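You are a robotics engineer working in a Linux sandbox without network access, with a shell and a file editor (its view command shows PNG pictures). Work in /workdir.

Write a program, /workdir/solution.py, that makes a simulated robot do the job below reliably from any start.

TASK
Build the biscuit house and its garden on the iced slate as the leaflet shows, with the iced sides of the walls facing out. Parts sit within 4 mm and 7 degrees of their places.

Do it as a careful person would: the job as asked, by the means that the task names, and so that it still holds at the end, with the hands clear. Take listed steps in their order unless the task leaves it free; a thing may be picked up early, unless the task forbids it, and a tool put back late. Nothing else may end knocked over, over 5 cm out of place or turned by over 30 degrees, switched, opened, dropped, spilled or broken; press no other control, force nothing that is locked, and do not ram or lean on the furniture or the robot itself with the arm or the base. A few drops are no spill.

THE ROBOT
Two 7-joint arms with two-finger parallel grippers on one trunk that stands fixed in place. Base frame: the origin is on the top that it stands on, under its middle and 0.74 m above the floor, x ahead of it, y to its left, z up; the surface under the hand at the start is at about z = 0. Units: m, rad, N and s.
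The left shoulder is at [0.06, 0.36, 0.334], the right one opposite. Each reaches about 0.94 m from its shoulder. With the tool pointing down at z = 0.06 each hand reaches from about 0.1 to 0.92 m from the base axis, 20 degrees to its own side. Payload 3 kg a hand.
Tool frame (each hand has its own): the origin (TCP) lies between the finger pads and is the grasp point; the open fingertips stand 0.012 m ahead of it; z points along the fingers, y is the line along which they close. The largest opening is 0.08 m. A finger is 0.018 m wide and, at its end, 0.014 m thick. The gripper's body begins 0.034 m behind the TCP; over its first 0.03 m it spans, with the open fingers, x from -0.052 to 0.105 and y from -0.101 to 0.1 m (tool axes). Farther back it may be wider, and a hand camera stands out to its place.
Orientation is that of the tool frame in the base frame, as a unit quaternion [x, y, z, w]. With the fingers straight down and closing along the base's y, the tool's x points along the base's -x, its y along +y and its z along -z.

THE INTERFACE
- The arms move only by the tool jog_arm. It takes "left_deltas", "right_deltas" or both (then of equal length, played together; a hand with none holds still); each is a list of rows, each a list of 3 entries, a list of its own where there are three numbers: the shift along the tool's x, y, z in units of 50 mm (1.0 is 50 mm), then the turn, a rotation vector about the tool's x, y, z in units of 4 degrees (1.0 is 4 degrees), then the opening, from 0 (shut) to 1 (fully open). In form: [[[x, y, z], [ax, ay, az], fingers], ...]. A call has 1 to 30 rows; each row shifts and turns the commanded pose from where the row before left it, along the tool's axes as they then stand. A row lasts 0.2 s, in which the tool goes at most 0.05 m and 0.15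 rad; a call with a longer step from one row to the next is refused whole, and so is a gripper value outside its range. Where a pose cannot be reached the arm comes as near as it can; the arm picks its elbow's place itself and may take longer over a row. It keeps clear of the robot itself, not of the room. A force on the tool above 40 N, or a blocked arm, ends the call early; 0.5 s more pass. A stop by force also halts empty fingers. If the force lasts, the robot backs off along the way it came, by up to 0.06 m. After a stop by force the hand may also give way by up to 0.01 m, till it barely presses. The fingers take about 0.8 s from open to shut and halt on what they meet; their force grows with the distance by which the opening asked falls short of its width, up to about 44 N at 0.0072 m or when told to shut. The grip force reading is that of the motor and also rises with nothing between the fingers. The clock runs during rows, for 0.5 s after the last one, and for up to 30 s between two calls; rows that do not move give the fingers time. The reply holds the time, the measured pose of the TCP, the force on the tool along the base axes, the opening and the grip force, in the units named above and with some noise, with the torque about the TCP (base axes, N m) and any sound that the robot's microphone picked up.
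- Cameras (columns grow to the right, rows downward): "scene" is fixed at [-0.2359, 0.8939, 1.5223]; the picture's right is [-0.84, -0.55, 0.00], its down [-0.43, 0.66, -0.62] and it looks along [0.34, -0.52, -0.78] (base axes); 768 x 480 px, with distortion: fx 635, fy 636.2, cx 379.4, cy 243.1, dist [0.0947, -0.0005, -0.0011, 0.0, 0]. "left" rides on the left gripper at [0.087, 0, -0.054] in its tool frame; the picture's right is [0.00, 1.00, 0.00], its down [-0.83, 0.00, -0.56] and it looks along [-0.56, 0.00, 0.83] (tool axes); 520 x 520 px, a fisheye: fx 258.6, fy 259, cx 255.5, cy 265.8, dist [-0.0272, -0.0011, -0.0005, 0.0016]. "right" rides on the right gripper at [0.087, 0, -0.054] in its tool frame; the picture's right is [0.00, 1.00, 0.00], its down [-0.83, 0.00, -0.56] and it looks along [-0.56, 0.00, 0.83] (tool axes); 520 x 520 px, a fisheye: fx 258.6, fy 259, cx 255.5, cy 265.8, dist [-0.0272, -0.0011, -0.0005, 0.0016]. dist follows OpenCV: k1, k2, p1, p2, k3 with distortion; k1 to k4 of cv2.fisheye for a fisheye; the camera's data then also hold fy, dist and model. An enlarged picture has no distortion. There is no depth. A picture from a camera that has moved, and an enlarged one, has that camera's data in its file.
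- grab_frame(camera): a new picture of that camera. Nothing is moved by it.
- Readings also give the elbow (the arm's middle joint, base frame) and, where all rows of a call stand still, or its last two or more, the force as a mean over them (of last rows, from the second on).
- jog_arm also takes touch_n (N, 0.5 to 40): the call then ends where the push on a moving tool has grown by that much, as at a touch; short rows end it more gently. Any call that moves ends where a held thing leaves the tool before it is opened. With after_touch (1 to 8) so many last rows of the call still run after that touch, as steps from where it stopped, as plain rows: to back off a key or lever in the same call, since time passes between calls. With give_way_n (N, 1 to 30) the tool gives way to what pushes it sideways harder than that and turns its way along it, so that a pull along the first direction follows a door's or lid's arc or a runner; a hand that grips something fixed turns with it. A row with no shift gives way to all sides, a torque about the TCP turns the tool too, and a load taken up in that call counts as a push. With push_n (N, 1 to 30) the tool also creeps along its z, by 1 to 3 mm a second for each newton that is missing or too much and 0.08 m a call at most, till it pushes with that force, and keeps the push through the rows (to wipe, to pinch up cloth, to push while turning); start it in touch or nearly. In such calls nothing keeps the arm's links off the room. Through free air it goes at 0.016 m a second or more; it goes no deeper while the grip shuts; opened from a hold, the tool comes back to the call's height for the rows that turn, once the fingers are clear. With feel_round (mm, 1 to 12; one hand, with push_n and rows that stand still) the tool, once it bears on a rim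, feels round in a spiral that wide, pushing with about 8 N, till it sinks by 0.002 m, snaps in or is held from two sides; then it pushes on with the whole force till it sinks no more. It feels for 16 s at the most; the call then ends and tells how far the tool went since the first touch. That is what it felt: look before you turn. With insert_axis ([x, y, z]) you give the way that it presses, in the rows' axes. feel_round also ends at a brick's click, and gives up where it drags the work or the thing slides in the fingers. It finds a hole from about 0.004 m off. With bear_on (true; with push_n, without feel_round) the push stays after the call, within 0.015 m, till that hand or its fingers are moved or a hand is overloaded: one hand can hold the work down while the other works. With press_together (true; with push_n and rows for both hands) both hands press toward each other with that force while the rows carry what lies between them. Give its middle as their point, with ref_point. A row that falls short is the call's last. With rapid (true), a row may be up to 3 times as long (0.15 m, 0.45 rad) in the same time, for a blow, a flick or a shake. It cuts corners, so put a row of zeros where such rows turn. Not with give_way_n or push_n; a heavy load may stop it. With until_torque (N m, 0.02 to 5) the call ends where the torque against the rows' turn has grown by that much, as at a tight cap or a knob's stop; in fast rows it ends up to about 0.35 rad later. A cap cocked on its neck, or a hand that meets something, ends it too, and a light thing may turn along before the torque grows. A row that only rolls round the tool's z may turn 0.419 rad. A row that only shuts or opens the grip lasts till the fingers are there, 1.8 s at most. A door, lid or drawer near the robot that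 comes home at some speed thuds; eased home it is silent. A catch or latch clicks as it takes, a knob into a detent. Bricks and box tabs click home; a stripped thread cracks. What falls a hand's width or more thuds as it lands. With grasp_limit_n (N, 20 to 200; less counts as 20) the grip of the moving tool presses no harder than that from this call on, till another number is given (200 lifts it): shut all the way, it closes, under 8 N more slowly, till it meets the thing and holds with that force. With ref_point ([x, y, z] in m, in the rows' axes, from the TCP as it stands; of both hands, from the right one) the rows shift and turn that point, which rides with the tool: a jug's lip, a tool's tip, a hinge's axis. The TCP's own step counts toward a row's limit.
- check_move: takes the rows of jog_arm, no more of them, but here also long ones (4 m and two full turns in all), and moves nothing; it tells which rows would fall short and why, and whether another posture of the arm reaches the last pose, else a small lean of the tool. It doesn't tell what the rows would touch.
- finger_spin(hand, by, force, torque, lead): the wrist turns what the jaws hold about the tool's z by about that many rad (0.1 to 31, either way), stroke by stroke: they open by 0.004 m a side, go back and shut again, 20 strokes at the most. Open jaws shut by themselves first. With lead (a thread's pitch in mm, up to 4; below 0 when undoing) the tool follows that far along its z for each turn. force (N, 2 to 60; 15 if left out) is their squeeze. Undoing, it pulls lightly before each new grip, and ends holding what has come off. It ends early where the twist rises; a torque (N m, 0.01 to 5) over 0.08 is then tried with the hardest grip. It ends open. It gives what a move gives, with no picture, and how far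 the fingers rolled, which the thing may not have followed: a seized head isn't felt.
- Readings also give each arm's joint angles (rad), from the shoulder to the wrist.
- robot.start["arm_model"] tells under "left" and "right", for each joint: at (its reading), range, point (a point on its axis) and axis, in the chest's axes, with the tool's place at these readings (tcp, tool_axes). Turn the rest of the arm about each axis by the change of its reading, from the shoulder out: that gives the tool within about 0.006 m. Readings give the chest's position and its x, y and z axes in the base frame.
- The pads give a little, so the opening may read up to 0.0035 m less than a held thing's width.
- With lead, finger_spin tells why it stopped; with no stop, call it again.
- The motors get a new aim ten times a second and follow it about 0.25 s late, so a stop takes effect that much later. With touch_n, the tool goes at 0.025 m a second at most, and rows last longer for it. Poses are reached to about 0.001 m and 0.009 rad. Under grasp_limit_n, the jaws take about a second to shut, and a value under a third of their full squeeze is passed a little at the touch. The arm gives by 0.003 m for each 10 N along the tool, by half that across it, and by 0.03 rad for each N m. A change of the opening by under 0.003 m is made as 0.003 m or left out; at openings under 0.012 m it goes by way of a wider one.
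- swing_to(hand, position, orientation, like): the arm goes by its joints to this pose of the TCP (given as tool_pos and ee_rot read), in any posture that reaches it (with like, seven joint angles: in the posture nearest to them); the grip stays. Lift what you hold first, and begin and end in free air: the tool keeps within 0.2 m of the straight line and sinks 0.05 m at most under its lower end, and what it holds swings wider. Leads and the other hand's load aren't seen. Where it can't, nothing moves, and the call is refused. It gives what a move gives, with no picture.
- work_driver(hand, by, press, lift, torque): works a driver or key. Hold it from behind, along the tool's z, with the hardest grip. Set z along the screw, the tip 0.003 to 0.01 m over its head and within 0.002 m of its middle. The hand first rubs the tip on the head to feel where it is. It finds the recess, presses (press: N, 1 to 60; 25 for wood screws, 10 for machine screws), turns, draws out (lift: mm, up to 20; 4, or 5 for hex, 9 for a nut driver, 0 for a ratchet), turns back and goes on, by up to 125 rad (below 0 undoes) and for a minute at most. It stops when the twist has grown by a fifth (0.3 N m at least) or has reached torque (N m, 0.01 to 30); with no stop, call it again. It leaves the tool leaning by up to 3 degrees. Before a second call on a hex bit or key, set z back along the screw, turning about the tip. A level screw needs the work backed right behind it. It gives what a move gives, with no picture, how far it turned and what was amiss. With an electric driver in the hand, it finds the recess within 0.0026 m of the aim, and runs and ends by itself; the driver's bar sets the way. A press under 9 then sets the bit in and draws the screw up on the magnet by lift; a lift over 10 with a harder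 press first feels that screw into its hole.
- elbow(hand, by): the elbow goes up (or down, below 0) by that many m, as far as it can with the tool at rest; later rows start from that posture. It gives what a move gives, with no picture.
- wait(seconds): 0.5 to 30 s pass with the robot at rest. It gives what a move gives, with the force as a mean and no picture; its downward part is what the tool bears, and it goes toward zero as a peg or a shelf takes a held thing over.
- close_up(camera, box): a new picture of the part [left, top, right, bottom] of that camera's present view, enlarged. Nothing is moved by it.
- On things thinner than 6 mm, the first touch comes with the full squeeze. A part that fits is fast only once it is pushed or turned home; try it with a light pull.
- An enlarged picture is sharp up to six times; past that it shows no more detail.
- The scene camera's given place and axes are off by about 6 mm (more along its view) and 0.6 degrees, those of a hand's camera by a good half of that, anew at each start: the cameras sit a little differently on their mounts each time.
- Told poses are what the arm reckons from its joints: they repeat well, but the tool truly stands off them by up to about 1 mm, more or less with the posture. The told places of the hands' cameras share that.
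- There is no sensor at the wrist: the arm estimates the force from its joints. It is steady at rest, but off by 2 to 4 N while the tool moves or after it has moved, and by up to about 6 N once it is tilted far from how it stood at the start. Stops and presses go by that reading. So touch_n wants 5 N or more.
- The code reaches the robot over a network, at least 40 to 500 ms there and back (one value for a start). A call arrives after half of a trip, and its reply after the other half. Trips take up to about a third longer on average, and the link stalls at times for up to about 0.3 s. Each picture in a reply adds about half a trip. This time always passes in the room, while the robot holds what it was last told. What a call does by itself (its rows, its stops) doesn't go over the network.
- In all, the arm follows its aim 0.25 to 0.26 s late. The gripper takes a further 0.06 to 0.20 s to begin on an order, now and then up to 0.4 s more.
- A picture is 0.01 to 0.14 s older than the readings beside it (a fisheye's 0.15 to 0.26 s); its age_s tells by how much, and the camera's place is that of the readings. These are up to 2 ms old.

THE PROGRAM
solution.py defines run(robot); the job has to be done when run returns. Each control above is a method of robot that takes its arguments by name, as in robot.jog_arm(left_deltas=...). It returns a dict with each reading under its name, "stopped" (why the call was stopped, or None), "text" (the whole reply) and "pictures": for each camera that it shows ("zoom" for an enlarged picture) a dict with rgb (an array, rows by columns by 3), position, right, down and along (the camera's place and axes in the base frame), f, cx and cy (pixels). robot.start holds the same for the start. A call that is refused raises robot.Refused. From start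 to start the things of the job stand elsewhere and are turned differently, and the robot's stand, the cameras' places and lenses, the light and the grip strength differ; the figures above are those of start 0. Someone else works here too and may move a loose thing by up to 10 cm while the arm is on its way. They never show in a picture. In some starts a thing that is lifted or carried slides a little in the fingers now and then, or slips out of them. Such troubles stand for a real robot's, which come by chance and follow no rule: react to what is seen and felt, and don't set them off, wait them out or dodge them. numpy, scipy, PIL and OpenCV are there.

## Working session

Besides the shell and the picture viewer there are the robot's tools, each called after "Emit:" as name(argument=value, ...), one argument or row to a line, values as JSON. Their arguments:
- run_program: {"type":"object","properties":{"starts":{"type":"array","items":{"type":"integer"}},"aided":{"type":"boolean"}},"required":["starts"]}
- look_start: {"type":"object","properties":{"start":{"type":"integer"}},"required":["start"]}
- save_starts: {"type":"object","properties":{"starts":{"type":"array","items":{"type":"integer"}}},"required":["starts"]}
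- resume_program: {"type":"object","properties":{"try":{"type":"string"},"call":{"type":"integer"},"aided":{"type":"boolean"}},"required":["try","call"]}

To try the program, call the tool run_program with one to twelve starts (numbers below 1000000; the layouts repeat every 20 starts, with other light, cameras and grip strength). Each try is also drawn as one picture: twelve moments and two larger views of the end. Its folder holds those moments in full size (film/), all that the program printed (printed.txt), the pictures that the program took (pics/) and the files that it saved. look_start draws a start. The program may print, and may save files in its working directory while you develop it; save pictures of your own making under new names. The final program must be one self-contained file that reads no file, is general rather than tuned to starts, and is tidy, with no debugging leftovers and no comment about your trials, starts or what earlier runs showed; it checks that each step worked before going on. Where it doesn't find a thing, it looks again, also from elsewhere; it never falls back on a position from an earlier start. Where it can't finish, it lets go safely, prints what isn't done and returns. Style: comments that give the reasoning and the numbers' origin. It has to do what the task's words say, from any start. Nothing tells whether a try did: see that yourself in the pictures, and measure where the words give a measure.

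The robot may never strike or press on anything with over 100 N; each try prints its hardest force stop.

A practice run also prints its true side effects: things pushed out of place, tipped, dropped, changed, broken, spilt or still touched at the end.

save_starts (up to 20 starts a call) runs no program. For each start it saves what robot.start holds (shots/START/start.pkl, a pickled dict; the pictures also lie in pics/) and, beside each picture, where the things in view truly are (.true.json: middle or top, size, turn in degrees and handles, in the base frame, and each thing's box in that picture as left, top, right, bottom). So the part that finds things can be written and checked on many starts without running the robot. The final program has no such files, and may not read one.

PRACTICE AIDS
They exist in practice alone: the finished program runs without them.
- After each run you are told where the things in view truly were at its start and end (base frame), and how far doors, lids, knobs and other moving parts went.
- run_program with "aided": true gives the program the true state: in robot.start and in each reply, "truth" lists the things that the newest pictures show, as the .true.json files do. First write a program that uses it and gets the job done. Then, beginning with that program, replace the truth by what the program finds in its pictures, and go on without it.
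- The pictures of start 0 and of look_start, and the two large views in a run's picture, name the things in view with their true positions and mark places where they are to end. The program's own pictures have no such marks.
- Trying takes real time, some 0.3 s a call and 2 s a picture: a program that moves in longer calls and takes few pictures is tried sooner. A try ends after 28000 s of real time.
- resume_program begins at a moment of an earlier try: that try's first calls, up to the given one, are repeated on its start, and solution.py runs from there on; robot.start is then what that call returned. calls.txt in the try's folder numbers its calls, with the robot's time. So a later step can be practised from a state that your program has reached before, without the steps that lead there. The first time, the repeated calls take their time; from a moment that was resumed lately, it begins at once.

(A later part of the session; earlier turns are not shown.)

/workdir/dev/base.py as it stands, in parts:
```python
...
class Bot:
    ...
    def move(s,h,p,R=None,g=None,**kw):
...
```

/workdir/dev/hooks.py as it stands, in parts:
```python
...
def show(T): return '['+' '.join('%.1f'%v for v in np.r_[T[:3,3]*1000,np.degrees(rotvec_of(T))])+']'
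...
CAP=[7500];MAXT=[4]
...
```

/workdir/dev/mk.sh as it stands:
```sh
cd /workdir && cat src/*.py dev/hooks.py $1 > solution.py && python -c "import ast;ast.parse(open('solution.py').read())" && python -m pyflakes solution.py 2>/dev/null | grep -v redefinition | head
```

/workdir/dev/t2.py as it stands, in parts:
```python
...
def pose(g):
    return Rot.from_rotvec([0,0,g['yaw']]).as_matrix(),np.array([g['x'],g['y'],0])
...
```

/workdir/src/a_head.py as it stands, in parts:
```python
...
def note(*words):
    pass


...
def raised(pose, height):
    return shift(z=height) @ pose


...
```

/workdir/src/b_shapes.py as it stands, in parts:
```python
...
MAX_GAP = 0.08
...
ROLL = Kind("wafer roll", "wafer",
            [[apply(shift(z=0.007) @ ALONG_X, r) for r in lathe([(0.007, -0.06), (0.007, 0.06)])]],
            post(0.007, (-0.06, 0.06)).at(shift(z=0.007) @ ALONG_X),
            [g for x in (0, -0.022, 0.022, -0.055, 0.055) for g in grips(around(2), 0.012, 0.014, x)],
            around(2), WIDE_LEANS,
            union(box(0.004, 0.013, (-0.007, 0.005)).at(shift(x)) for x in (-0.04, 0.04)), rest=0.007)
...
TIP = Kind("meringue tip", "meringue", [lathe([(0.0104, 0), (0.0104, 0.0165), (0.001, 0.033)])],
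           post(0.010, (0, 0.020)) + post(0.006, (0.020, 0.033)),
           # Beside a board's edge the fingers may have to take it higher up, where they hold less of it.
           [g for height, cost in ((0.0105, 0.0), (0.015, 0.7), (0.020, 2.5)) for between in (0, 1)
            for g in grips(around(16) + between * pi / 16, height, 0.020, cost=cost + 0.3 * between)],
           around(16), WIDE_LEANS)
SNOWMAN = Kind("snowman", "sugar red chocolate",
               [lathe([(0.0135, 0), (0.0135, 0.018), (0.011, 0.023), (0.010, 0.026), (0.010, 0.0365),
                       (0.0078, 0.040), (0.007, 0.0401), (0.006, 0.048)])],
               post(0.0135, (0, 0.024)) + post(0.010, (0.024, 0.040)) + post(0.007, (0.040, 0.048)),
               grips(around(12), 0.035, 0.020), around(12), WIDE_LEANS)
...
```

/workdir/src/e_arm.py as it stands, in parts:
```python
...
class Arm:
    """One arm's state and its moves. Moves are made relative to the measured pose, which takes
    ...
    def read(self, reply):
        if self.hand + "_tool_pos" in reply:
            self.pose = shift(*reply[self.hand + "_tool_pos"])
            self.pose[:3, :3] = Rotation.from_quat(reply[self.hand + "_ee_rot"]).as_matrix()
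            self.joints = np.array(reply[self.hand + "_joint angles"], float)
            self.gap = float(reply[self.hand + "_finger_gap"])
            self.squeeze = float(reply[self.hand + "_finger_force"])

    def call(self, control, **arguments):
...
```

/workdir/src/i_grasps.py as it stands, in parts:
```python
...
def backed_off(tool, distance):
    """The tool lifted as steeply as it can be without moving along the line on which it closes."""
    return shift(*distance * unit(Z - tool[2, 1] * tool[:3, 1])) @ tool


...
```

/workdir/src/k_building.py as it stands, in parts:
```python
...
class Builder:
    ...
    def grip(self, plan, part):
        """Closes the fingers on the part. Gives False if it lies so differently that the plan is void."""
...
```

```bash
cd /workdir; for s in 43 47 49 70; do echo == $s; grep -E "X snow" runs/024_start$s/log.txt | awk '$7<19.8 || $9>1{printf "%s%s>%.1f:%s/%s%s%s ", ($4==20?"L":""),($5*$5>0.1?"("$5")":""),$7,$8,$9,($12=="S"?"S":""),($10>2.5?"T":"")}'; echo;  grep AIR runs/024_start$s/log.txt | awk '{printf "%s%s:%s ",($3==20?"L":""),$4,$5}'; echo; done; grep -E "X roll" runs/024_start43/log.txt | sed -n '30,38p';  grep -E "X roll" runs/024_start49/log.txt | sed -n '15,27p'; grep -E "X roll" runs/024_start70/log.txt | sed -n '33,45p'; grep -h '!!' runs/024*/log.txt | cut -c1-250
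```

```text
== 43
>18.6:19.7/4.8 (1.1)>20.0:20.0/1.3 >19.5:19.7/2.9 (2.2)>18.4:19.7/3.3 >18.3:19.4/6.2 (1.7)>19.3:18.6/37.7 (-1.1)>18.3:19.7/5.1 L>18.3:19.7/4.2 >18.8:18.6/38.7S >19.7:20.0/0.8 L>19.2:19.7/3.3 >19.5:20.0/1.1 >19.3:19.7/3.1 >19.5:20.0/1.0T (1.3)>18.5:19.7/4.6 >19.5:20.0/1.5 >18.6:19.7/5.0 (1.3)>19.2:18.6/38.5S L(-1.4)>18.7:19.7/4.5 (1.3)>19.8:20.0/0.6 >19.1:19.7/3.0 L(-1.3)>18.5:19.7/4.0 L(1.1)>19.4:19.2/9.7 >19.4:19.7/2.0 L(-1.6)>18.5:19.7/4.6 (2.4)>19.0:19.7/3.9 (-2.1)>18.9:19.7/4.3 (0.9)>19.6:20.0/1.0 L(0.5)>19.4:19.7/3.4 L(-1.4)>19.0:18.6/38.4S L(1.2)>19.3:18.6/37.5 L>18.9:19.7/4.1 (1.1)>19.7:20.0/0.2 L>18.2:19.4/5.5 (1.6)>18.8:19.7/3.0 
13.48:14.0 18.91:18.9 13.51:14.0 18.54:18.9 13.94:14.0 18.96:18.9 13.65:14.0 18.43:18.1 13.14:13.0 18.10:18.1 L13.30:13.0 L18.01:18.1 L13.85:14.0 L18.22:18.1 L13.16:13.0 L18.49:18.9 L13.64:14.0 L18.04:18.1 L13.13:13.0 L18.96:18.9 13.61:14.0 L18.93:18.9 13.21:13.0 L18.80:18.9 13.15:13.0 L18.62:18.9 13.80:14.0 L18.17:18.1 13.09:13.0 L18.65:18.9 
== 47
(-1.6)>18.8:19.1/3.0 (2.4)>19.8:20.2/0.0 L>18.5:19.1/3.3 (-2.0)>18.7:19.1/3.6 L(0.7)>18.6:19.1/4.1 (1.0)>19.5:19.4/0.4 >18.9:19.4/0.2 (-1.4)>18.3:19.1/2.9 L(1.3)>18.8:20.2/0.2 L(2.1)>18.9:19.1/2.5 >18.4:19.1/3.5 L(-2.0)>18.5:20.2/0.1 (1.5)>19.5:19.4/1.3 (1.3)>18.5:19.1/3.3 (-1.4)>18.3:19.1/3.7 >19.1:19.4/0.4 >18.6:19.1/3.6 (1.9)>19.4:19.4/0.4 (-1.5)>19.2:19.4/0.1 L(-0.8)>19.2:19.4/0.0 >19.7:19.4/0.1 >18.8:19.1/3.5 (0.8)>19.4:19.4/0.2 (-0.8)>18.3:19.1/3.1 (1.7)>19.5:19.4/0.4 L>18.3:19.1/3.4 (-1.5)>19.6:19.4/0.8 >19.3:19.4/0.2 L>18.7:19.1/3.2 (-0.9)>18.9:19.4/0.7T (-2.0)>19.5:19.4/0.6 (1.5)>19.0:19.4/0.1T (1.4)>18.7:19.1/2.5 >19.0:19.4/0.3T L(1.2)>19.0:19.4/0.1 (-1.6)>19.4:19.4/0.0 
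13.66:13.7 18.52:18.7 13.78:13.7 18.53:18.7 13.95:13.7 18.27:18.7 13.13:12.6 18.13:17.6 13.95:13.7 18.58:18.7 L13.71:13.7 L18.60:18.7 L13.61:13.7 L18.61:18.7 L13.55:13.7 L18.56:18.7 L13.85:13.7 L18.41:18.7 L13.51:13.7 L18.86:18.7 13.91:13.7 L18.97:18.7 13.08:12.6 L18.47:18.7 13.66:13.7 L18.88:18.7 13.84:13.7 L18.24:18.7 13.95:13.7 L18.39:18.7 
== 49
>19.1:18.5/29.3S (-1.0)>19.1:19.6/2.3 (1.5)>18.2:19.2/6.4 (-2.1)>19.1:18.5/30.0S (0.8)>18.9:19.6/2.5 (1.3)>19.2:19.6/0.7T (1.3)>19.6:19.6/0.1 (-1.4)>19.2:19.6/0.0 L(1.3)>18.9:19.2/1.3 >19.2:19.2/0.3T L(1.5)>19.3:19.2/0.0 (-1.5)>19.2:19.2/0.0 (0.8)>19.5:19.2/0.1 (0.6)>18.2:19.2/3.9 >19.2:19.2/0.4 L(0.9)>18.4:18.9/3.7 (-1.6)>18.7:19.2/1.9 >18.4:19.2/2.9 >18.5:19.2/3.1 (1.5)>19.1:19.2/0.6T >19.5:19.2/0.1 L>19.1:19.2/3.0 L(-2.2)>19.5:19.2/0.6 >19.3:19.2/0.5 L>19.4:19.2/2.7 L>18.4:19.2/5.7 L(-1.4)>18.8:18.5/30.4S (1.3)>18.9:19.2/3.0 (-0.5)>18.8:18.5/30.1S >19.3:19.2/0.1 >19.5:19.2/0.0 >19.3:19.2/0.0 (1.5)>19.0:19.2/0.2 >19.3:19.2/0.1 >19.8:19.2/0.1 
13.21:13.6 18.93:18.5 13.21:13.6 18.37:18.5 13.00:12.6 18.43:18.5 13.75:13.6 18.28:18.5 13.78:13.6 18.23:18.5 L13.63:13.6 L18.48:18.5 L13.29:13.6 L18.52:18.5 L13.91:13.6 L18.49:18.5 L13.91:13.6 L18.13:17.8 L13.96:13.6 L18.01:17.8 13.45:13.6 L18.65:18.5 13.11:12.6 L18.63:18.5 13.18:13.6 L18.81:18.5 13.05:12.6 L18.02:17.8 13.49:13.6 L18.56:18.5 
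== 70
(-0.8)>18.8:18.5/43.9S >18.3:19.1/11.7 L(1.8)>19.4:19.8/1.8 >19.7:20.1/0.0 >19.8:20.1/0.0T >19.8:20.1/0.1 >18.6:19.5/5.7 >19.0:19.5/4.7 (-1.2)>18.9:19.5/4.5 (1.2)>19.3:18.5/42.4 >18.3:19.5/9.0 (-1.7)>19.5:19.8/1.8 >18.9:19.8/3.7 >19.2:18.5/42.1S >18.9:19.5/4.5 (0.9)>18.4:19.1/9.3 (1.4)>19.0:18.5/43.9S >19.1:19.5/4.7 (-2.0)>19.6:19.8/1.0T (-1.0)>19.5:19.8/0.0 (-1.0)>19.3:19.5/3.1 (1.6)>19.7:19.8/0.8 L>18.3:19.5/5.2 (-1.5)>18.2:19.5/6.2 (1.8)>18.6:19.5/4.8 L(-1.1)>19.3:20.5/0.0 (1.3)>19.6:19.5/1.2 (-1.7)>19.1:19.5/3.3 >18.2:19.1/5.8 >18.8:18.5/44.1S (1.3)>18.6:19.1/3.9 L(-1.6)>18.4:19.1/7.7 L(1.1)>18.3:19.1/4.8 (1.2)>18.4:19.1/4.5 (-0.8)>18.6:19.1/3.7 
13.19:12.9 18.58:18.8 13.60:13.9 18.28:18.8 13.64:13.9 18.81:18.8 13.98:13.9 18.68:18.8 13.59:13.9 18.32:18.8 L13.74:13.9 L18.43:18.8 L13.79:13.9 L19.00:18.8 L13.12:13.5 L18.90:18.5 L13.40:14.5 L18.25:18.5 L13.28:14.5 L18.05:17.5 13.00:12.5 L18.12:18.5 13.57:13.5 L18.73:18.5 13.72:13.5 L18.92:18.5 13.08:12.5 L18.20:18.5 13.97:13.5 L18.40:18.5 
 384 X roll 20 0.0 16.7 13.09 13.2 2.4 1.2 -0.5 -
 386 X roll 200 1.4 21.3 13.30 13.5 0.8 1.3 0.9 -
 388 X roll 200 -1.4 18.4 13.30 13.8 1.5 1.6 -0.5 -
 390 X roll 200 1.5 17.8 13.30 11.9 4.0 1.6 1.0 -
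 392 X roll 200 -2.4 18.9 13.30 13.2 1.4 1.4 -1.4 -
 394 X roll 200 1.9 19.2 13.30 13.5 1.7 1.3 0.5 -
 396 X roll 200 -0.9 18.6 13.30 13.8 0.5 1.4 -0.4 -
 398 X roll 200 1.3 18.6 13.30 12.7 0.0 2.3 0.9 -
 400 X roll 200 -1.4 17.8 13.30 12.7 0.0 1.4 -0.5 -
 335 X roll 20 0.0 21.0 12.81 12.6 1.6 1.9 1.1 -
 337 X roll 20 -0.0 20.6 12.95 14.7 0.1 1.4 1.1 -
 339 X roll 20 0.0 17.8 13.32 12.3 3.7 1.4 1.1 -
 341 X roll 20 -0.0 17.1 13.57 14.0 0.5 1.2 1.1 -
 343 X roll 20 -0.0 18.2 12.97 11.9 4.5 1.6 1.1 -
 345 X roll 20 0.0 21.0 13.20 13.3 1.2 1.4 1.1 -
 347 X roll 20 -0.0 17.1 13.21 13.3 0.0 1.6 1.1 -
 349 X roll 20 0.1 20.3 12.62 14.3 0.0 1.4 1.2 -
 351 X roll 20 0.1 21.3 12.98 13.3 0.1 1.4 1.3 -
 353 X roll 20 -0.0 21.3 12.88 12.3 0.0 1.9 1.3 -
 355 X roll 20 0.1 21.3 13.24 12.3 0.1 1.9 1.4 -
 357 X roll 20 -0.0 21.3 13.57 15.4 0.1 1.5 1.4 -
 359 X roll 20 0.1 15.4 12.72 12.3 0.0 1.2 1.5 -
 391 X roll 20 0.0 17.2 12.62 12.5 2.1 1.4 0.1 -
 393 X roll 20 0.0 18.8 13.57 14.9 0.0 1.4 0.1 -
 395 X roll 20 0.1 20.8 12.82 11.6 4.6 1.4 0.2 -
 397 X roll 20 0.0 18.8 13.45 14.9 0.0 1.3 0.2 -
 399 X roll 20 0.1 17.8 13.51 13.9 0.1 6.0 0.3 -
 401 X roll 20 0.0 18.8 13.34 14.9 0.2 1.4 0.3 -
 403 X roll 20 0.0 17.8 13.25 13.9 0.1 6.0 0.3 -
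 405 X roll 20 -0.0 16.8 13.26 13.9 0.1 1.2 0.3 -
 407 X roll 20 0.0 17.8 13.20 13.2 1.6 1.4 0.3 -
 409 X roll 20 0.0 18.2 13.55 13.9 2.2 1.3 0.3 -
 411 X roll 20 0.1 20.8 12.76 13.2 1.9 1.6 0.4 -
 413 X roll 20 0.0 21.1 12.73 12.9 1.8 1.6 0.4 -
 415 X roll 20 0.0 16.8 12.82 12.9 0.0 1.7 0.4 -
 105    !! jog_arm right stopped in row 3 (right hand): the held thing left the tool; the commanded pose is now the measured one F [0.9, -0.3, -1.6] gap 0.0186
 135    !! jog_arm right stopped in row 2 (right hand): the held thing left the tool; the commanded pose is now the measured one F [1.0, 0.9, -1.3] gap 0.0186
 161    !! jog_arm right stopped in row 3 (right hand): the held thing left the tool; the commanded pose is now the measured one F [2.0, -0.3, -0.9] gap 0.0186
 179    !! finger_spin right fingers rolled: -0.105 | strokes: 1 F [1.8, 1.0, -2.0] gap 0.0311
 253    !! jog_arm left stopped in row 3 (left hand): the held thing left the tool; the commanded pose is now the measured one F [0.1, 1.0, 0.3] gap 0.0157
 168    !! finger_spin left fingers rolled: -0.105 | strokes: 1 F [-1.5, 1.1, -0.1] gap 0.0295
  67    !! jog_arm left stopped in row 3 (left hand): the held thing left the tool; the commanded pose is now the measured one F [3.7, -0.5, -0.1] gap 0.0185
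  77    !! jog_arm left stopped in row 3 (left hand): the held thing left the tool; the commanded pose is now the measured one F [4.1, -1.3, -0.1] gap 0.0185
 145    !! jog_arm left stopped in row 3 (left hand): the held thing left the tool; the commanded pose is now the measured one F [3.1, 0.3, 0.2] gap 0.0185
 149    !! jog_arm left stopped in row 3 (left hand): the held thing left the tool; the commanded pose is now the measured one F [2.1, 1.3, 0.7] gap 0.0185
 167    !! finger_spin left fingers rolled: -0.105 | strokes: 1 F [1.6, 1.5, 1.9] gap 0.0297
 234    !! jog_arm right stopped in row 2 (right hand): the held thing left the tool; the commanded pose is now the measured one F [-0.5, -1.6, -2.1] gap 0.015
  70    !! jog_arm right stopped in row 3 (right hand): the held thing left the tool; the commanded pose is now the measured one F [0.8, 0.2, 2.0] gap 0.0185
 112    !! jog_arm right stopped in row 3 (right hand): the held thing left the tool; the commanded pose is now the measured one F [0.0, 0.1, 1.8] gap 0.0185
 118    !! jog_arm right stopped in row 3 (right hand): the held thing left the tool; the commanded pose is now the measured one F [-0.9, 0.4, 1.6] gap 0.0185
 158    !! jog_arm right stopped in row 3 (right hand): the held thing left the tool; the commanded pose is now the measured one F [0.1, -0.2, 1.6] gap 0.0185
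 170    !! finger_spin right fingers rolled: -0.105 | strokes: 1 F [1.2, 0.5, -0.1] gap 0.0297
```

```bash
cd /workdir; cat > dev/p7.py <<'EOF'

START=int(os.getcwd().split('start')[-1].split('_')[0])
CAP[0]=3000
class Done(Trouble):pass
rng=np.random.default_rng(START)
U=rng.uniform
def experiment(self,w,name,trials):
    h=self.hand;T0_=self.pose.copy();empty=0
    g=lambda r:'%.1f %.1f'%(1000*r[h+'_finger_gap'],r[h+'_finger_force'])
    def go(o,mode,dy=0):
        self.opening=o;r=[[0,0,0],[0,0,0],o/MAX_GAP]
        rows={'1':[r],'4':[r]*4,'m':[[[0,0,z],[0,0,0],o/MAX_GAP] for z in (-0.003,0.003,-0.003,0.003)]}[mode]
        return self.call('jog_arm',**{h+'_deltas':rows+([[[0,dy/0.05,0],[0,0,0],o/MAX_GAP],r] if dy else [])},grasp_limit_n=200)
    y=lambda:(inv(T0_)@self.pose)[1,3]
    for mode,off,s,d in trials:
        y0=y();d=max(d,s+2*off+1.5)
        a=go(w+(d-s)/1000,'1',-np.sign(y0+1e-9)*off/1000);b=go(w-s/1000,mode)
        note('X',name,mode,'%.1f'%(1000*(y()-y0)),'%.1f'%(1000*a[h+'_finger_gap']),'%.2f'%(1000*w-s),g(b),'%.1f'%(b['clock']-a['clock']),'%.1f'%(1000*y()),'S' if b['stopped'] else '-')
        empty=empty+1 if self.squeeze<0.4 else 0
        if empty>4:break
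    go(w+0.01,'1');self.move(backed_off(self.pose,0.06))
    raise Done()
def trials(n,lo,hi): return [(rng.choice(list('14m')),rng.choice([0,0.7,1.4]),U(lo,hi),U(3.3,14)) for i in range(n)]
_sf=Arm.set_fingers
def sf(self,opening):
    if opening==0: experiment(self,0.020,'snow',trials(110,0.5,3.5))
    _sf(self,opening)
Arm.set_fingers=sf
Arm.pinch=lambda self,w:experiment(self,w,'roll',trials(80,1.45,1.75)) if w<0.016 else experiment(self,w,'tip',trials(80,1.7,2.3))
def build(self):
    for kind in (SNOWMAN,TIP,ROLL):
        try:
            part=next(p for p in self.scene.parts if p.kind is kind)
            for _ in range(3):
                plan=self.plan(part,[inv(self.scene.slate)@raised(part.pose,h) for h in (0.03,0.02,0.01)])
                note('PLAN',kind.name,plan.arm.hand,show(plan.grasp))
                self.grip(plan,part)
        except Done:pass
        except Exception as e:note('FAILED',repr(e))
Builder.build=build
Builder.finish=lambda self:None
EOF
sh dev/mk.sh dev/p7.py
```

```text
(no output)
```

Emit:
run_program(
  starts=[43,49,70,51],
)

```text
start 43: the program ran to its end; ended at 640 s after 432 calls; force stops 0; side effects: house ridge broken; house tip broken; picture: runs/025_start43/film.png
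truly, at the start (base frame, m): iced slate middle [0.344, 0.045, 0.014], turned -92.0 degrees; door gable middle [0.393, 0.395, 0.054], turned -92.0 degrees; biscuit wall middle [0.388, 0.266, 0.036], turned -92.0 degrees; biscuit roof middle [0.42, -0.165, 0.031], turned -90.0 degrees; biscuit fence middle [0.324, 0.434, 0.026], turned -92.0 degrees; round window gable middle [0.458, 0.393, 0.054], turned -92.0 degrees; biscuit wall middle [0.453, 0.264, 0.036], turned -92.0 degrees; biscuit roof middle [0.42, -0.26, 0.031], turned -90.0 degrees; biscuit fence middle [0.321, 0.354, 0.026], turned -92.0 degrees; wafer roll middle [0.256, 0.393, 0.024], turned -2.0 degrees; sugar snowman middle [0.351, 0.31, 0.034], turned -4.0 degrees; chocolate stick middle [0.46, -0.345, 0.046], turned -90.0 degrees; large star biscuit middle [0.281, -0.138, 0.016], turned -73.0 degrees; medium star biscuit middle [0.28, -0.293, 0.016], turned -90.0 degrees; small star biscuit middle [0.28, -0.232, 0.016], turned -90.0 degrees; tiny star biscuit middle [0.26, -0.351, 0.016], turned -147.0 degrees
truly, at the end (base frame, m): iced slate middle [0.344, 0.045, 0.014], turned -92.0 degrees; door gable middle [0.392, 0.395, 0.054], turned -92.0 degrees; biscuit wall middle [0.388, 0.266, 0.036], turned -92.0 degrees; biscuit roof middle [0.42, -0.165, 0.031], turned -90.0 degrees; biscuit fence middle [0.323, 0.434, 0.026], turned -92.0 degrees; round window gable middle [0.457, 0.393, 0.054], turned -92.0 degrees; biscuit wall middle [0.453, 0.264, 0.036], turned -92.0 degrees; biscuit roof middle [0.42, -0.26, 0.031], turned -90.0 degrees; biscuit fence middle [0.321, 0.354, 0.026], turned -92.0 degrees; wafer roll middle [0.257, 0.39, 0.022], turned 0.0 degrees; sugar snowman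 middle [0.352, 0.309, 0.034], turned -14.0 degrees; chocolate stick middle [0.46, -0.345, 0.046], turned -90.0 degrees; large star biscuit middle [0.281, -0.138, 0.016], turned -73.0 degrees; medium star biscuit middle [0.28, -0.293, 0.016], turned -90.0 degrees; small star biscuit middle [0.28, -0.232, 0.016], turned -90.0 degrees; tiny star biscuit middle [0.26, -0.351, 0.016], turned -147.0 degrees

start 49: the program ran to its end; ended at 533 s after 340 calls; force stops 0; side effects: house ridge broken; house tip broken; picture: runs/025_start49/film.png
truly, at the start (base frame, m): iced slate middle [0.307, 0.062, 0.014], turned 175.0 degrees; door gable middle [0.395, 0.402, 0.054], turned -90.0 degrees; biscuit wall middle [0.395, 0.273, 0.036], turned -90.0 degrees; biscuit roof middle [0.414, -0.147, 0.031], turned -89.0 degrees; biscuit fence middle [0.325, 0.438, 0.026], turned -90.0 degrees; round window gable middle [0.46, 0.402, 0.054], turned -90.0 degrees; biscuit wall middle [0.46, 0.273, 0.036], turned -90.0 degrees; biscuit roof middle [0.416, -0.242, 0.031], turned -89.0 degrees; biscuit fence middle [0.325, 0.358, 0.026], turned -90.0 degrees; wafer roll middle [0.259, 0.395, 0.024], turned 0.0 degrees; sugar snowman middle [0.24, 0.276, 0.034], turned 37.0 degrees; chocolate stick middle [0.457, -0.326, 0.046], turned -89.0 degrees; large star biscuit middle [0.298, -0.151, 0.016], turned 34.0 degrees; medium star biscuit middle [0.276, -0.277, 0.016], turned -89.0 degrees; small star biscuit middle [0.275, -0.216, 0.016], turned -89.0 degrees; tiny star biscuit middle [0.265, -0.44, 0.006], turned 122.0 degrees
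truly, at the end (base frame, m): iced slate middle [0.307, 0.062, 0.014], turned 175.0 degrees; door gable middle [0.395, 0.402, 0.054], turned -90.0 degrees; biscuit wall middle [0.395, 0.273, 0.036], turned -90.0 degrees; biscuit roof middle [0.414, -0.147, 0.031], turned -89.0 degrees; biscuit fence middle [0.325, 0.438, 0.026], turned -90.0 degrees; round window gable middle [0.46, 0.402, 0.054], turned -90.0 degrees; biscuit wall middle [0.46, 0.273, 0.036], turned -90.0 degrees; biscuit roof middle [0.416, -0.242, 0.031], turned -89.0 degrees; biscuit fence middle [0.325, 0.358, 0.026], turned -90.0 degrees; wafer roll middle [0.258, 0.395, 0.024], turned 0.0 degrees; sugar snowman middle [0.242, 0.275, 0.034], turned 45.0 degrees; large star biscuit middle [0.298, -0.151, 0.016], turned 34.0 degrees; medium star biscuit middle [0.276, -0.277, 0.016], turned -89.0 degrees; small star biscuit middle [0.275, -0.216, 0.016], turned -89.0 degrees; tiny star biscuit middle [0.265, -0.44, 0.006], turned 122.0 degrees; meringue tip middle [0.293, -0.326, 0.027], turned -156.0 degrees

start 70: the program ran to its end; ended at 214 s after 126 calls; force stops 0; side effects: house ridge broken; house tip broken; picture: runs/025_start70/film.png
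truly, at the start (base frame, m): iced slate middle [0.266, 0.06, 0.014], turned -22.0 degrees; door gable middle [0.395, 0.402, 0.054], turned -90.0 degrees; biscuit wall middle [0.395, 0.273, 0.036], turned -90.0 degrees; biscuit roof middle [0.42, -0.165, 0.031], turned -90.0 degrees; biscuit fence middle [0.325, 0.438, 0.026], turned -90.0 degrees; round window gable middle [0.46, 0.402, 0.054], turned -90.0 degrees; biscuit wall middle [0.46, 0.273, 0.036], turned -90.0 degrees; biscuit roof middle [0.42, -0.26, 0.031], turned -90.0 degrees; biscuit fence middle [0.325, 0.358, 0.026], turned -90.0 degrees; wafer roll middle [0.259, 0.395, 0.024], turned 0.0 degrees; sugar snowman middle [0.35, 0.278, 0.034], turned -5.0 degrees; chocolate stick middle [0.46, -0.345, 0.046], turned -90.0 degrees; large star biscuit middle [0.28, -0.16, 0.016], turned -90.0 degrees; medium star biscuit middle [0.28, -0.293, 0.016], turned -90.0 degrees; small star biscuit middle [0.28, -0.232, 0.016], turned -90.0 degrees; tiny star biscuit middle [0.28, -0.418, 0.006], turned -46.0 degrees
truly, at the end (base frame, m): iced slate middle [0.266, 0.06, 0.014], turned -22.0 degrees; door gable middle [0.395, 0.402, 0.054], turned -90.0 degrees; biscuit wall middle [0.395, 0.273, 0.036], turned -90.0 degrees; biscuit roof middle [0.42, -0.165, 0.031], turned -90.0 degrees; biscuit fence middle [0.325, 0.438, 0.026], turned -90.0 degrees; round window gable middle [0.46, 0.402, 0.054], turned -90.0 degrees; biscuit wall middle [0.46, 0.273, 0.036], turned -90.0 degrees; biscuit roof middle [0.42, -0.26, 0.031], turned -90.0 degrees; biscuit fence middle [0.325, 0.358, 0.026], turned -90.0 degrees; wafer roll middle [0.259, 0.395, 0.024], turned 1.0 degrees; sugar snowman middle [0.295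, 0.312, 0.034], turned -5.0 degrees; chocolate stick middle [0.46, -0.345, 0.046], turned -90.0 degrees; large star biscuit middle [0.28, -0.16, 0.016], turned -90.0 degrees; medium star biscuit middle [0.28, -0.293, 0.016], turned -90.0 degrees; small star biscuit middle [0.28, -0.232, 0.016], turned -90.0 degrees; tiny star biscuit middle [0.28, -0.418, 0.006], turned -46.0 degrees

start 51: the program ran to its end; ended at 592 s after 365 calls; force stops 0; side effects: house ridge broken; house tip broken; picture: runs/025_start51/film.png
truly, at the start (base frame, m): iced slate middle [0.282, -0.049, 0.014], turned 145.0 degrees; door gable middle [0.395, 0.302, 0.054], turned -90.0 degrees; biscuit wall middle [0.395, 0.173, 0.036], turned -90.0 degrees; biscuit roof middle [0.42, -0.265, 0.031], turned -90.0 degrees; biscuit fence middle [0.325, 0.338, 0.026], turned -90.0 degrees; round window gable middle [0.46, 0.302, 0.054], turned -90.0 degrees; biscuit wall middle [0.46, 0.173, 0.036], turned -90.0 degrees; biscuit roof middle [0.42, -0.36, 0.031], turned -90.0 degrees; biscuit fence middle [0.325, 0.258, 0.026], turned -90.0 degrees; wafer roll middle [0.259, 0.295, 0.024], turned 0.0 degrees; sugar snowman middle [0.196, 0.194, 0.024], turned -134.0 degrees; chocolate stick middle [0.46, -0.445, 0.046], turned -90.0 degrees; large star biscuit middle [0.252, -0.259, 0.016], turned -5.0 degrees; medium star biscuit middle [0.266, -0.463, 0.016], turned -103.0 degrees; small star biscuit middle [0.28, -0.332, 0.016], turned -90.0 degrees; tiny star biscuit middle [0.272, -0.532, 0.006], turned -6.0 degrees
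truly, at the end (base frame, m): iced slate middle [0.282, -0.049, 0.014], turned 145.0 degrees; door gable middle [0.395, 0.302, 0.054], turned -90.0 degrees; biscuit wall middle [0.395, 0.173, 0.036], turned -90.0 degrees; biscuit roof middle [0.42, -0.265, 0.031], turned -90.0 degrees; biscuit fence middle [0.325, 0.338, 0.026], turned -90.0 degrees; round window gable middle [0.46, 0.302, 0.054], turned -90.0 degrees; biscuit wall middle [0.46, 0.173, 0.036], turned -90.0 degrees; biscuit roof middle [0.42, -0.36, 0.031], turned -90.0 degrees; biscuit fence middle [0.325, 0.258, 0.026], turned -90.0 degrees; wafer roll middle [0.26, 0.295, 0.024], turned -1.0 degrees; sugar snowman middle [0.196, 0.194, 0.024], turned -133.0 degrees; chocolate stick middle [0.46, -0.445, 0.046], turned -90.0 degrees; large star biscuit middle [0.252, -0.259, 0.016], turned -5.0 degrees; medium star biscuit middle [0.266, -0.463, 0.016], turned -103.0 degrees; small star biscuit middle [0.28, -0.332, 0.016], turned -90.0 degrees; tiny star biscuit middle [0.272, -0.532, 0.006], turned -6.0 degrees
```

```bash
cd /workdir; for s in 43 49 70 51; do echo == $s; for k in tip roll; do echo -n "$k: "; grep -E "X $k" runs/025_start$s/log.txt | head -n -3 | tail -22| awk '{printf "%s%s %.0f>%.1f:%s/%s%s  ", $4,($5*$5>0.1?"("$5")":""),$6,$7,$8,$9,($12=="S"?"S":"")}'; grep -c "X $k" runs/025_start$s/log.txt; done; done
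cat > dev/t70.py <<'EOF'
import glob,numpy as np,cv2
rows=[]
for f in sorted(glob.glob('/workdir/runs/02[45]_*/log.txt')):
    for l in open(f):
        w=l.split()
        if len(w)>3 and w[1]=='X' and w[2]=='snow': rows.append((w[3],*map(float,w[4:10]),f))
im=np.full((620,1300,3),255,np.uint8)
C={'1':(255,0,0),'4':(0,160,0),'m':(0,0,255),'200':(0,0,0),'20':(180,0,180)}
for m,off,a,ask,gap,F,t,f in rows:
    cv2.circle(im,(int(20+(ask-16.4)*150),int(600-F*12)),2,C[m],-1)
    bad=F>7*(20.3-ask)+4
    cv2.circle(im,(int(680+(ask-16.4)*150),int(600-(a-20)*42)),4 if bad else 1,C[m],-1)
for v in range(17,21):
    for x0 in(20,680):cv2.putText(im,str(v),(int(x0+(v-16.4)*150),615),0,.4,(0,0,0))
for v in range(0,50,10):cv2.putText(im,str(v),(0,600-v*12),0,.4,(0,0,0))
for v in range(20,35,2):cv2.putText(im,str(v),(660,600-(v-20)*42),0,.4,(0,0,0))
cv2.imwrite('/tmp/g.png',im)
EOF
python dev/t70.py
```

```text
== 43
tip: 1(-1.1) 26>18.0:18.6/2.8  1 26>18.0:18.6/3.5  1 27>18.3:18.1/0.1  m 27>17.8:18.1/0.1  7
roll: m 16>12.3:12.7/1.1  m(1.5) 24>12.5:13.2/0.0  4(-0.4) 20>12.5:12.4/1.1  m(-0.9) 18>12.3:11.1/4.8  4(1.4) 24>12.4:12.4/1.3  1 25>12.4:12.7/0.4  1(-0.8) 17>12.3:11.1/4.5  1 24>12.5:12.4/1.6  m(1.8) 19>12.3:12.7/0.9  4(-0.9) 25>12.5:11.1/4.1  4(-1.0) 20>12.3:12.4/1.5  m(0.9) 24>12.3:11.1/3.9  4 17>12.4:12.4/1.4  m(-0.8) 16>12.5:12.7/1.1  1 23>12.4:11.1/4.4  1(0.9) 23>12.5:12.4/1.2  4 24>12.5:12.7/0.7  4(-1.4) 23>12.5:11.1/4.9  m 16>12.4:12.4/0.9  1 20>12.5:12.7/0.5  1(2.1) 26>12.4:13.0/0.0  1(-1.7) 26>12.4:13.0/0.0  52
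== 49
tip: 1(-1.1) 24>18.0:19.2/8.3  4 28>18.3:19.6/3.7  1(0.7) 28>18.3:18.9/5.1  1 27>17.9:18.9/7.6  1 25>18.1:19.2/3.2  1 29>18.2:19.2/2.8  1 25>17.8:18.5/7.5  4(1.5) 25>18.3:28.3/0.0S  4(-1.1) 32>18.2:18.5/0.0  12
roll: m(-0.4) 19>12.5:12.3/0.1  1 17>12.5:12.3/0.0  5
== 70
tip: 4(-0.9) 24>17.9:19.1/7.4  1(1.8) 26>17.9:18.8/10.3  4 30>18.3:13.9/28.5S  1 25>18.3:17.8/0.0  4 24>18.3:17.8/0.0  8
roll: 4(-2.1) 24>12.5:11.6/5.2  m 18>12.5:12.2/0.1  m(1.3) 20>12.4:12.2/0.1  6
== 51
tip: m 26>18.3:18.7/2.7  4 28>18.3:18.0/6.5  1(-1.6) 30>18.2:18.7/2.5  4 30>17.8:18.7/2.7  1(1.0) 28>17.7:18.5/2.9  4(1.4) 30>17.8:18.5/2.9  4(0.5) 29>17.9:18.7/3.4  1(-1.0) 28>18.2:15.4/21.3  m(-2.1) 29>18.1:18.0/0.0  m 28>18.2:18.0/0.1  13
roll: 1(-1.8) 27>12.5:12.5/1.6S  m(1.4) 18>12.5:13.0/0.9  m(1.0) 19>12.3:12.5/1.5S  4 26>12.5:12.7/1.0  4(-1.8) 19>12.5:11.5/4.1  m 26>12.4:11.5/4.4  1(1.4) 24>12.5:11.5/4.2  4(-1.9) 20>12.4:11.5/4.0  4 25>12.4:11.5/3.5  m 22>12.3:12.7/0.1  m(0.9) 26>12.5:12.7/0.0  14
```

View /tmp/g.png

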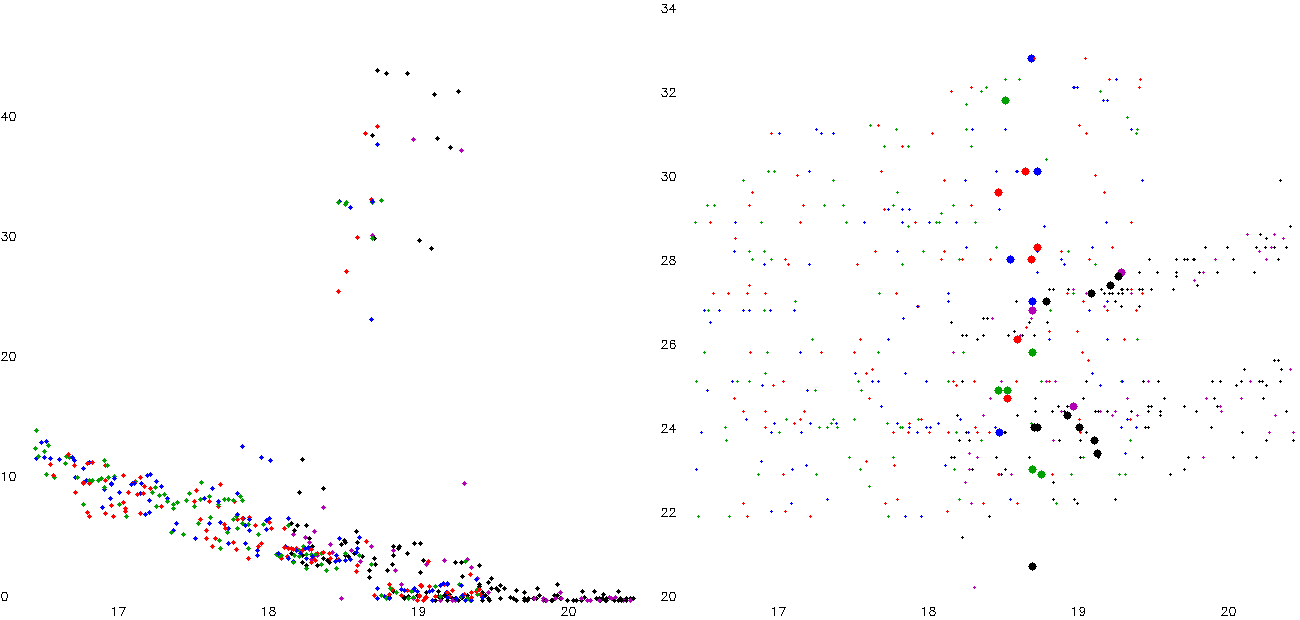

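```bash
cd /workdir; python - <<'EOF'
s=open('dev/p7.py').read()
a=s.index("Arm.pinch=");b=s.index("def build")
s=s[:a]+"""def ramp(n,lo,hi): return [(rng.choice(list('14')),rng.choice([0,0.6,1.2]),s,U(8,14)) for s in np.linspace(lo,hi,n)]
Arm.pinch=lambda self,w:experiment(self,w,'roll',ramp(60,3.3,7.3)) if w<0.016 else experiment(self,w,'tip',ramp(60,2.4,5.4))
"""+s[b:].replace("(SNOWMAN,TIP,ROLL)","(TIP,ROLL)")
open('dev/p8.py','w').write(s)
EOF
sh dev/mk.sh dev/p8.py
```

```text
(no output)
```

Emit:
run_program(
  starts=[43,49,70,51],
)

```text
start 43: the program ran to its end; ended at 311 s after 214 calls; force stops 0; side effects: house ridge broken; house tip broken; picture: runs/026_start43/film.png
truly, at the start (base frame, m): iced slate middle [0.344, 0.045, 0.014], turned -92.0 degrees; door gable middle [0.393, 0.395, 0.054], turned -92.0 degrees; biscuit wall middle [0.388, 0.266, 0.036], turned -92.0 degrees; biscuit roof middle [0.42, -0.165, 0.031], turned -90.0 degrees; biscuit fence middle [0.324, 0.434, 0.026], turned -92.0 degrees; round window gable middle [0.458, 0.393, 0.054], turned -92.0 degrees; biscuit wall middle [0.453, 0.264, 0.036], turned -92.0 degrees; biscuit roof middle [0.42, -0.26, 0.031], turned -90.0 degrees; biscuit fence middle [0.321, 0.354, 0.026], turned -92.0 degrees; wafer roll middle [0.256, 0.393, 0.024], turned -2.0 degrees; sugar snowman middle [0.351, 0.31, 0.034], turned -4.0 degrees; chocolate stick middle [0.46, -0.345, 0.046], turned -90.0 degrees; large star biscuit middle [0.281, -0.138, 0.016], turned -73.0 degrees; medium star biscuit middle [0.28, -0.293, 0.016], turned -90.0 degrees; small star biscuit middle [0.28, -0.232, 0.016], turned -90.0 degrees; tiny star biscuit middle [0.26, -0.351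, 0.016], turned -147.0 degrees
truly, at the end (base frame, m): iced slate middle [0.344, 0.045, 0.014], turned -92.0 degrees; door gable middle [0.392, 0.395, 0.054], turned -92.0 degrees; biscuit wall middle [0.388, 0.266, 0.036], turned -92.0 degrees; biscuit roof middle [0.42, -0.165, 0.031], turned -90.0 degrees; biscuit fence middle [0.324, 0.434, 0.026], turned -92.0 degrees; round window gable middle [0.457, 0.393, 0.054], turned -92.0 degrees; biscuit wall middle [0.453, 0.264, 0.036], turned -92.0 degrees; biscuit roof middle [0.42, -0.26, 0.031], turned -90.0 degrees; biscuit fence middle [0.321, 0.354, 0.026], turned -92.0 degrees; wafer roll middle [0.256, 0.392, 0.024], turned -2.0 degrees; sugar snowman middle [0.35, 0.31, 0.034], turned -4.0 degrees; chocolate stick middle [0.46, -0.345, 0.046], turned -90.0 degrees; large star biscuit middle [0.281, -0.138, 0.016], turned -73.0 degrees; medium star biscuit middle [0.28, -0.293, 0.016], turned -90.0 degrees; small star biscuit middle [0.28, -0.232, 0.016], turned -90.0 degrees; tiny star biscuit middle [0.26, -0.351, 0.016], turned -147.0 degrees

start 49: the program ran to its end; ended at 453 s after 315 calls; force stops 0; side effects: house ridge broken; picture: runs/026_start49/film.png
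truly, at the start (base frame, m): iced slate middle [0.307, 0.062, 0.014], turned 175.0 degrees; door gable middle [0.395, 0.402, 0.054], turned -90.0 degrees; biscuit wall middle [0.395, 0.273, 0.036], turned -90.0 degrees; biscuit roof middle [0.414, -0.147, 0.031], turned -89.0 degrees; biscuit fence middle [0.325, 0.438, 0.026], turned -90.0 degrees; round window gable middle [0.46, 0.402, 0.054], turned -90.0 degrees; biscuit wall middle [0.46, 0.273, 0.036], turned -90.0 degrees; biscuit roof middle [0.416, -0.242, 0.031], turned -89.0 degrees; biscuit fence middle [0.325, 0.358, 0.026], turned -90.0 degrees; wafer roll middle [0.259, 0.395, 0.024], turned 0.0 degrees; sugar snowman middle [0.24, 0.276, 0.034], turned 37.0 degrees; chocolate stick middle [0.457, -0.326, 0.046], turned -89.0 degrees; large star biscuit middle [0.298, -0.151, 0.016], turned 34.0 degrees; medium star biscuit middle [0.276, -0.277, 0.016], turned -89.0 degrees; small star biscuit middle [0.275, -0.216, 0.016], turned -89.0 degrees; tiny star biscuit middle [0.265, -0.44, 0.006], turned 122.0 degrees
truly, at the end (base frame, m): iced slate middle [0.307, 0.062, 0.014], turned 175.0 degrees; door gable middle [0.395, 0.402, 0.054], turned -90.0 degrees; biscuit wall middle [0.395, 0.273, 0.036], turned -90.0 degrees; biscuit roof middle [0.414, -0.147, 0.031], turned -89.0 degrees; biscuit fence middle [0.325, 0.438, 0.026], turned -90.0 degrees; round window gable middle [0.46, 0.402, 0.054], turned -90.0 degrees; biscuit wall middle [0.46, 0.273, 0.036], turned -90.0 degrees; biscuit roof middle [0.416, -0.242, 0.031], turned -89.0 degrees; biscuit fence middle [0.325, 0.358, 0.026], turned -90.0 degrees; wafer roll middle [0.259, 0.393, 0.024], turned -1.0 degrees; sugar snowman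 middle [0.24, 0.276, 0.034], turned 37.0 degrees; large star biscuit middle [0.298, -0.151, 0.016], turned 34.0 degrees; medium star biscuit middle [0.276, -0.277, 0.016], turned -89.0 degrees; small star biscuit middle [0.275, -0.216, 0.016], turned -89.0 degrees; tiny star biscuit middle [0.265, -0.44, 0.006], turned 122.0 degrees; meringue tip middle [0.291, -0.326, 0.027], turned -143.0 degrees

start 70: the program ran to its end; ended at 325 s after 217 calls; force stops 0; side effects: house ridge broken; house tip broken; picture: runs/026_start70/film.png
truly, at the start (base frame, m): iced slate middle [0.266, 0.06, 0.014], turned -22.0 degrees; door gable middle [0.395, 0.402, 0.054], turned -90.0 degrees; biscuit wall middle [0.395, 0.273, 0.036], turned -90.0 degrees; biscuit roof middle [0.42, -0.165, 0.031], turned -90.0 degrees; biscuit fence middle [0.325, 0.438, 0.026], turned -90.0 degrees; round window gable middle [0.46, 0.402, 0.054], turned -90.0 degrees; biscuit wall middle [0.46, 0.273, 0.036], turned -90.0 degrees; biscuit roof middle [0.42, -0.26, 0.031], turned -90.0 degrees; biscuit fence middle [0.325, 0.358, 0.026], turned -90.0 degrees; wafer roll middle [0.259, 0.395, 0.024], turned 0.0 degrees; sugar snowman middle [0.35, 0.278, 0.034], turned -5.0 degrees; chocolate stick middle [0.46, -0.345, 0.046], turned -90.0 degrees; large star biscuit middle [0.28, -0.16, 0.016], turned -90.0 degrees; medium star biscuit middle [0.28, -0.293, 0.016], turned -90.0 degrees; small star biscuit middle [0.28, -0.232, 0.016], turned -90.0 degrees; tiny star biscuit middle [0.28, -0.418, 0.006], turned -46.0 degrees
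truly, at the end (base frame, m): iced slate middle [0.266, 0.06, 0.014], turned -22.0 degrees; door gable middle [0.395, 0.402, 0.054], turned -90.0 degrees; biscuit wall middle [0.395, 0.273, 0.036], turned -90.0 degrees; biscuit roof middle [0.42, -0.165, 0.031], turned -90.0 degrees; biscuit fence middle [0.325, 0.438, 0.026], turned -90.0 degrees; round window gable middle [0.46, 0.402, 0.054], turned -90.0 degrees; biscuit wall middle [0.46, 0.273, 0.036], turned -90.0 degrees; biscuit roof middle [0.42, -0.26, 0.031], turned -90.0 degrees; biscuit fence middle [0.325, 0.358, 0.026], turned -90.0 degrees; wafer roll middle [0.259, 0.392, 0.024], turned 0.0 degrees; sugar snowman middle [0.35, 0.278, 0.034], turned -5.0 degrees; chocolate stick middle [0.46, -0.345, 0.046], turned -90.0 degrees; large star biscuit middle [0.28, -0.16, 0.016], turned -90.0 degrees; medium star biscuit middle [0.28, -0.293, 0.016], turned -90.0 degrees; small star biscuit middle [0.28, -0.232, 0.016], turned -90.0 degrees; tiny star biscuit middle [0.28, -0.418, 0.006], turned -46.0 degrees

start 51: the program ran to its end; ended at 154 s after 90 calls; force stops 0; side effects: house ridge broken; picture: runs/026_start51/film.png
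truly, at the start (base frame, m): iced slate middle [0.282, -0.049, 0.014], turned 145.0 degrees; door gable middle [0.395, 0.302, 0.054], turned -90.0 degrees; biscuit wall middle [0.395, 0.173, 0.036], turned -90.0 degrees; biscuit roof middle [0.42, -0.265, 0.031], turned -90.0 degrees; biscuit fence middle [0.325, 0.338, 0.026], turned -90.0 degrees; round window gable middle [0.46, 0.302, 0.054], turned -90.0 degrees; biscuit wall middle [0.46, 0.173, 0.036], turned -90.0 degrees; biscuit roof middle [0.42, -0.36, 0.031], turned -90.0 degrees; biscuit fence middle [0.325, 0.258, 0.026], turned -90.0 degrees; wafer roll middle [0.259, 0.295, 0.024], turned 0.0 degrees; sugar snowman middle [0.196, 0.194, 0.024], turned -134.0 degrees; chocolate stick middle [0.46, -0.445, 0.046], turned -90.0 degrees; large star biscuit middle [0.252, -0.259, 0.016], turned -5.0 degrees; medium star biscuit middle [0.266, -0.463, 0.016], turned -103.0 degrees; small star biscuit middle [0.28, -0.332, 0.016], turned -90.0 degrees; tiny star biscuit middle [0.272, -0.532, 0.006], turned -6.0 degrees
truly, at the end (base frame, m): iced slate middle [0.282, -0.049, 0.014], turned 145.0 degrees; door gable middle [0.395, 0.302, 0.054], turned -90.0 degrees; biscuit wall middle [0.395, 0.173, 0.036], turned -90.0 degrees; biscuit roof middle [0.42, -0.265, 0.031], turned -90.0 degrees; biscuit fence middle [0.325, 0.338, 0.026], turned -90.0 degrees; round window gable middle [0.46, 0.302, 0.054], turned -90.0 degrees; biscuit wall middle [0.46, 0.173, 0.036], turned -90.0 degrees; biscuit roof middle [0.42, -0.36, 0.031], turned -90.0 degrees; biscuit fence middle [0.325, 0.258, 0.026], turned -90.0 degrees; wafer roll middle [0.259, 0.295, 0.024], turned 0.0 degrees; sugar snowman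 middle [0.196, 0.194, 0.024], turned -134.0 degrees; chocolate stick middle [0.46, -0.445, 0.046], turned -90.0 degrees; large star biscuit middle [0.252, -0.259, 0.016], turned -5.0 degrees; medium star biscuit middle [0.266, -0.463, 0.016], turned -103.0 degrees; small star biscuit middle [0.28, -0.332, 0.016], turned -90.0 degrees; tiny star biscuit middle [0.272, -0.532, 0.006], turned -6.0 degrees
```

```bash
cd /workdir; cat > dev/t71.py <<'EOF'
import glob,numpy as np,cv2,sys
fs=sorted(glob.glob('/workdir/runs/%s_*/log.txt'%sys.argv[1]))
im=np.full((230*len(fs),1300,3),255,np.uint8)
for j,f in enumerate(fs):
  for c,(k,w) in enumerate((('tip',20),('roll',14))):
    R=[l.split() for l in open(f) if ' X '+k in l];y0=230*j+215;x0=650*c+30
    for v in range(0,21,5):cv2.line(im,(x0,y0-v*10),(x0+600,y0-v*10),(220,220,220));cv2.putText(im,str(v),(x0-25,y0-v*10),0,.4,(0,0,0))
    for i,r in enumerate(R):
        x=x0+int(i*600/max(60,len(R)));ask,gap,F=map(float,r[6:9])
        cv2.circle(im,(x,int(y0-min(F,21)*10)),3,(0,0,255) if r[-1]=='S' else (0,0,0),-1)
        cv2.circle(im,(x,int(y0-(w-ask)*20)),1,(255,0,0),-1);cv2.circle(im,(x,int(y0-(w-gap)*20)),2,(0,160,0),-1)
cv2.imwrite('/tmp/g.png',im)
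EOF
python dev/t71.py 026
```

```text
(no output)
```

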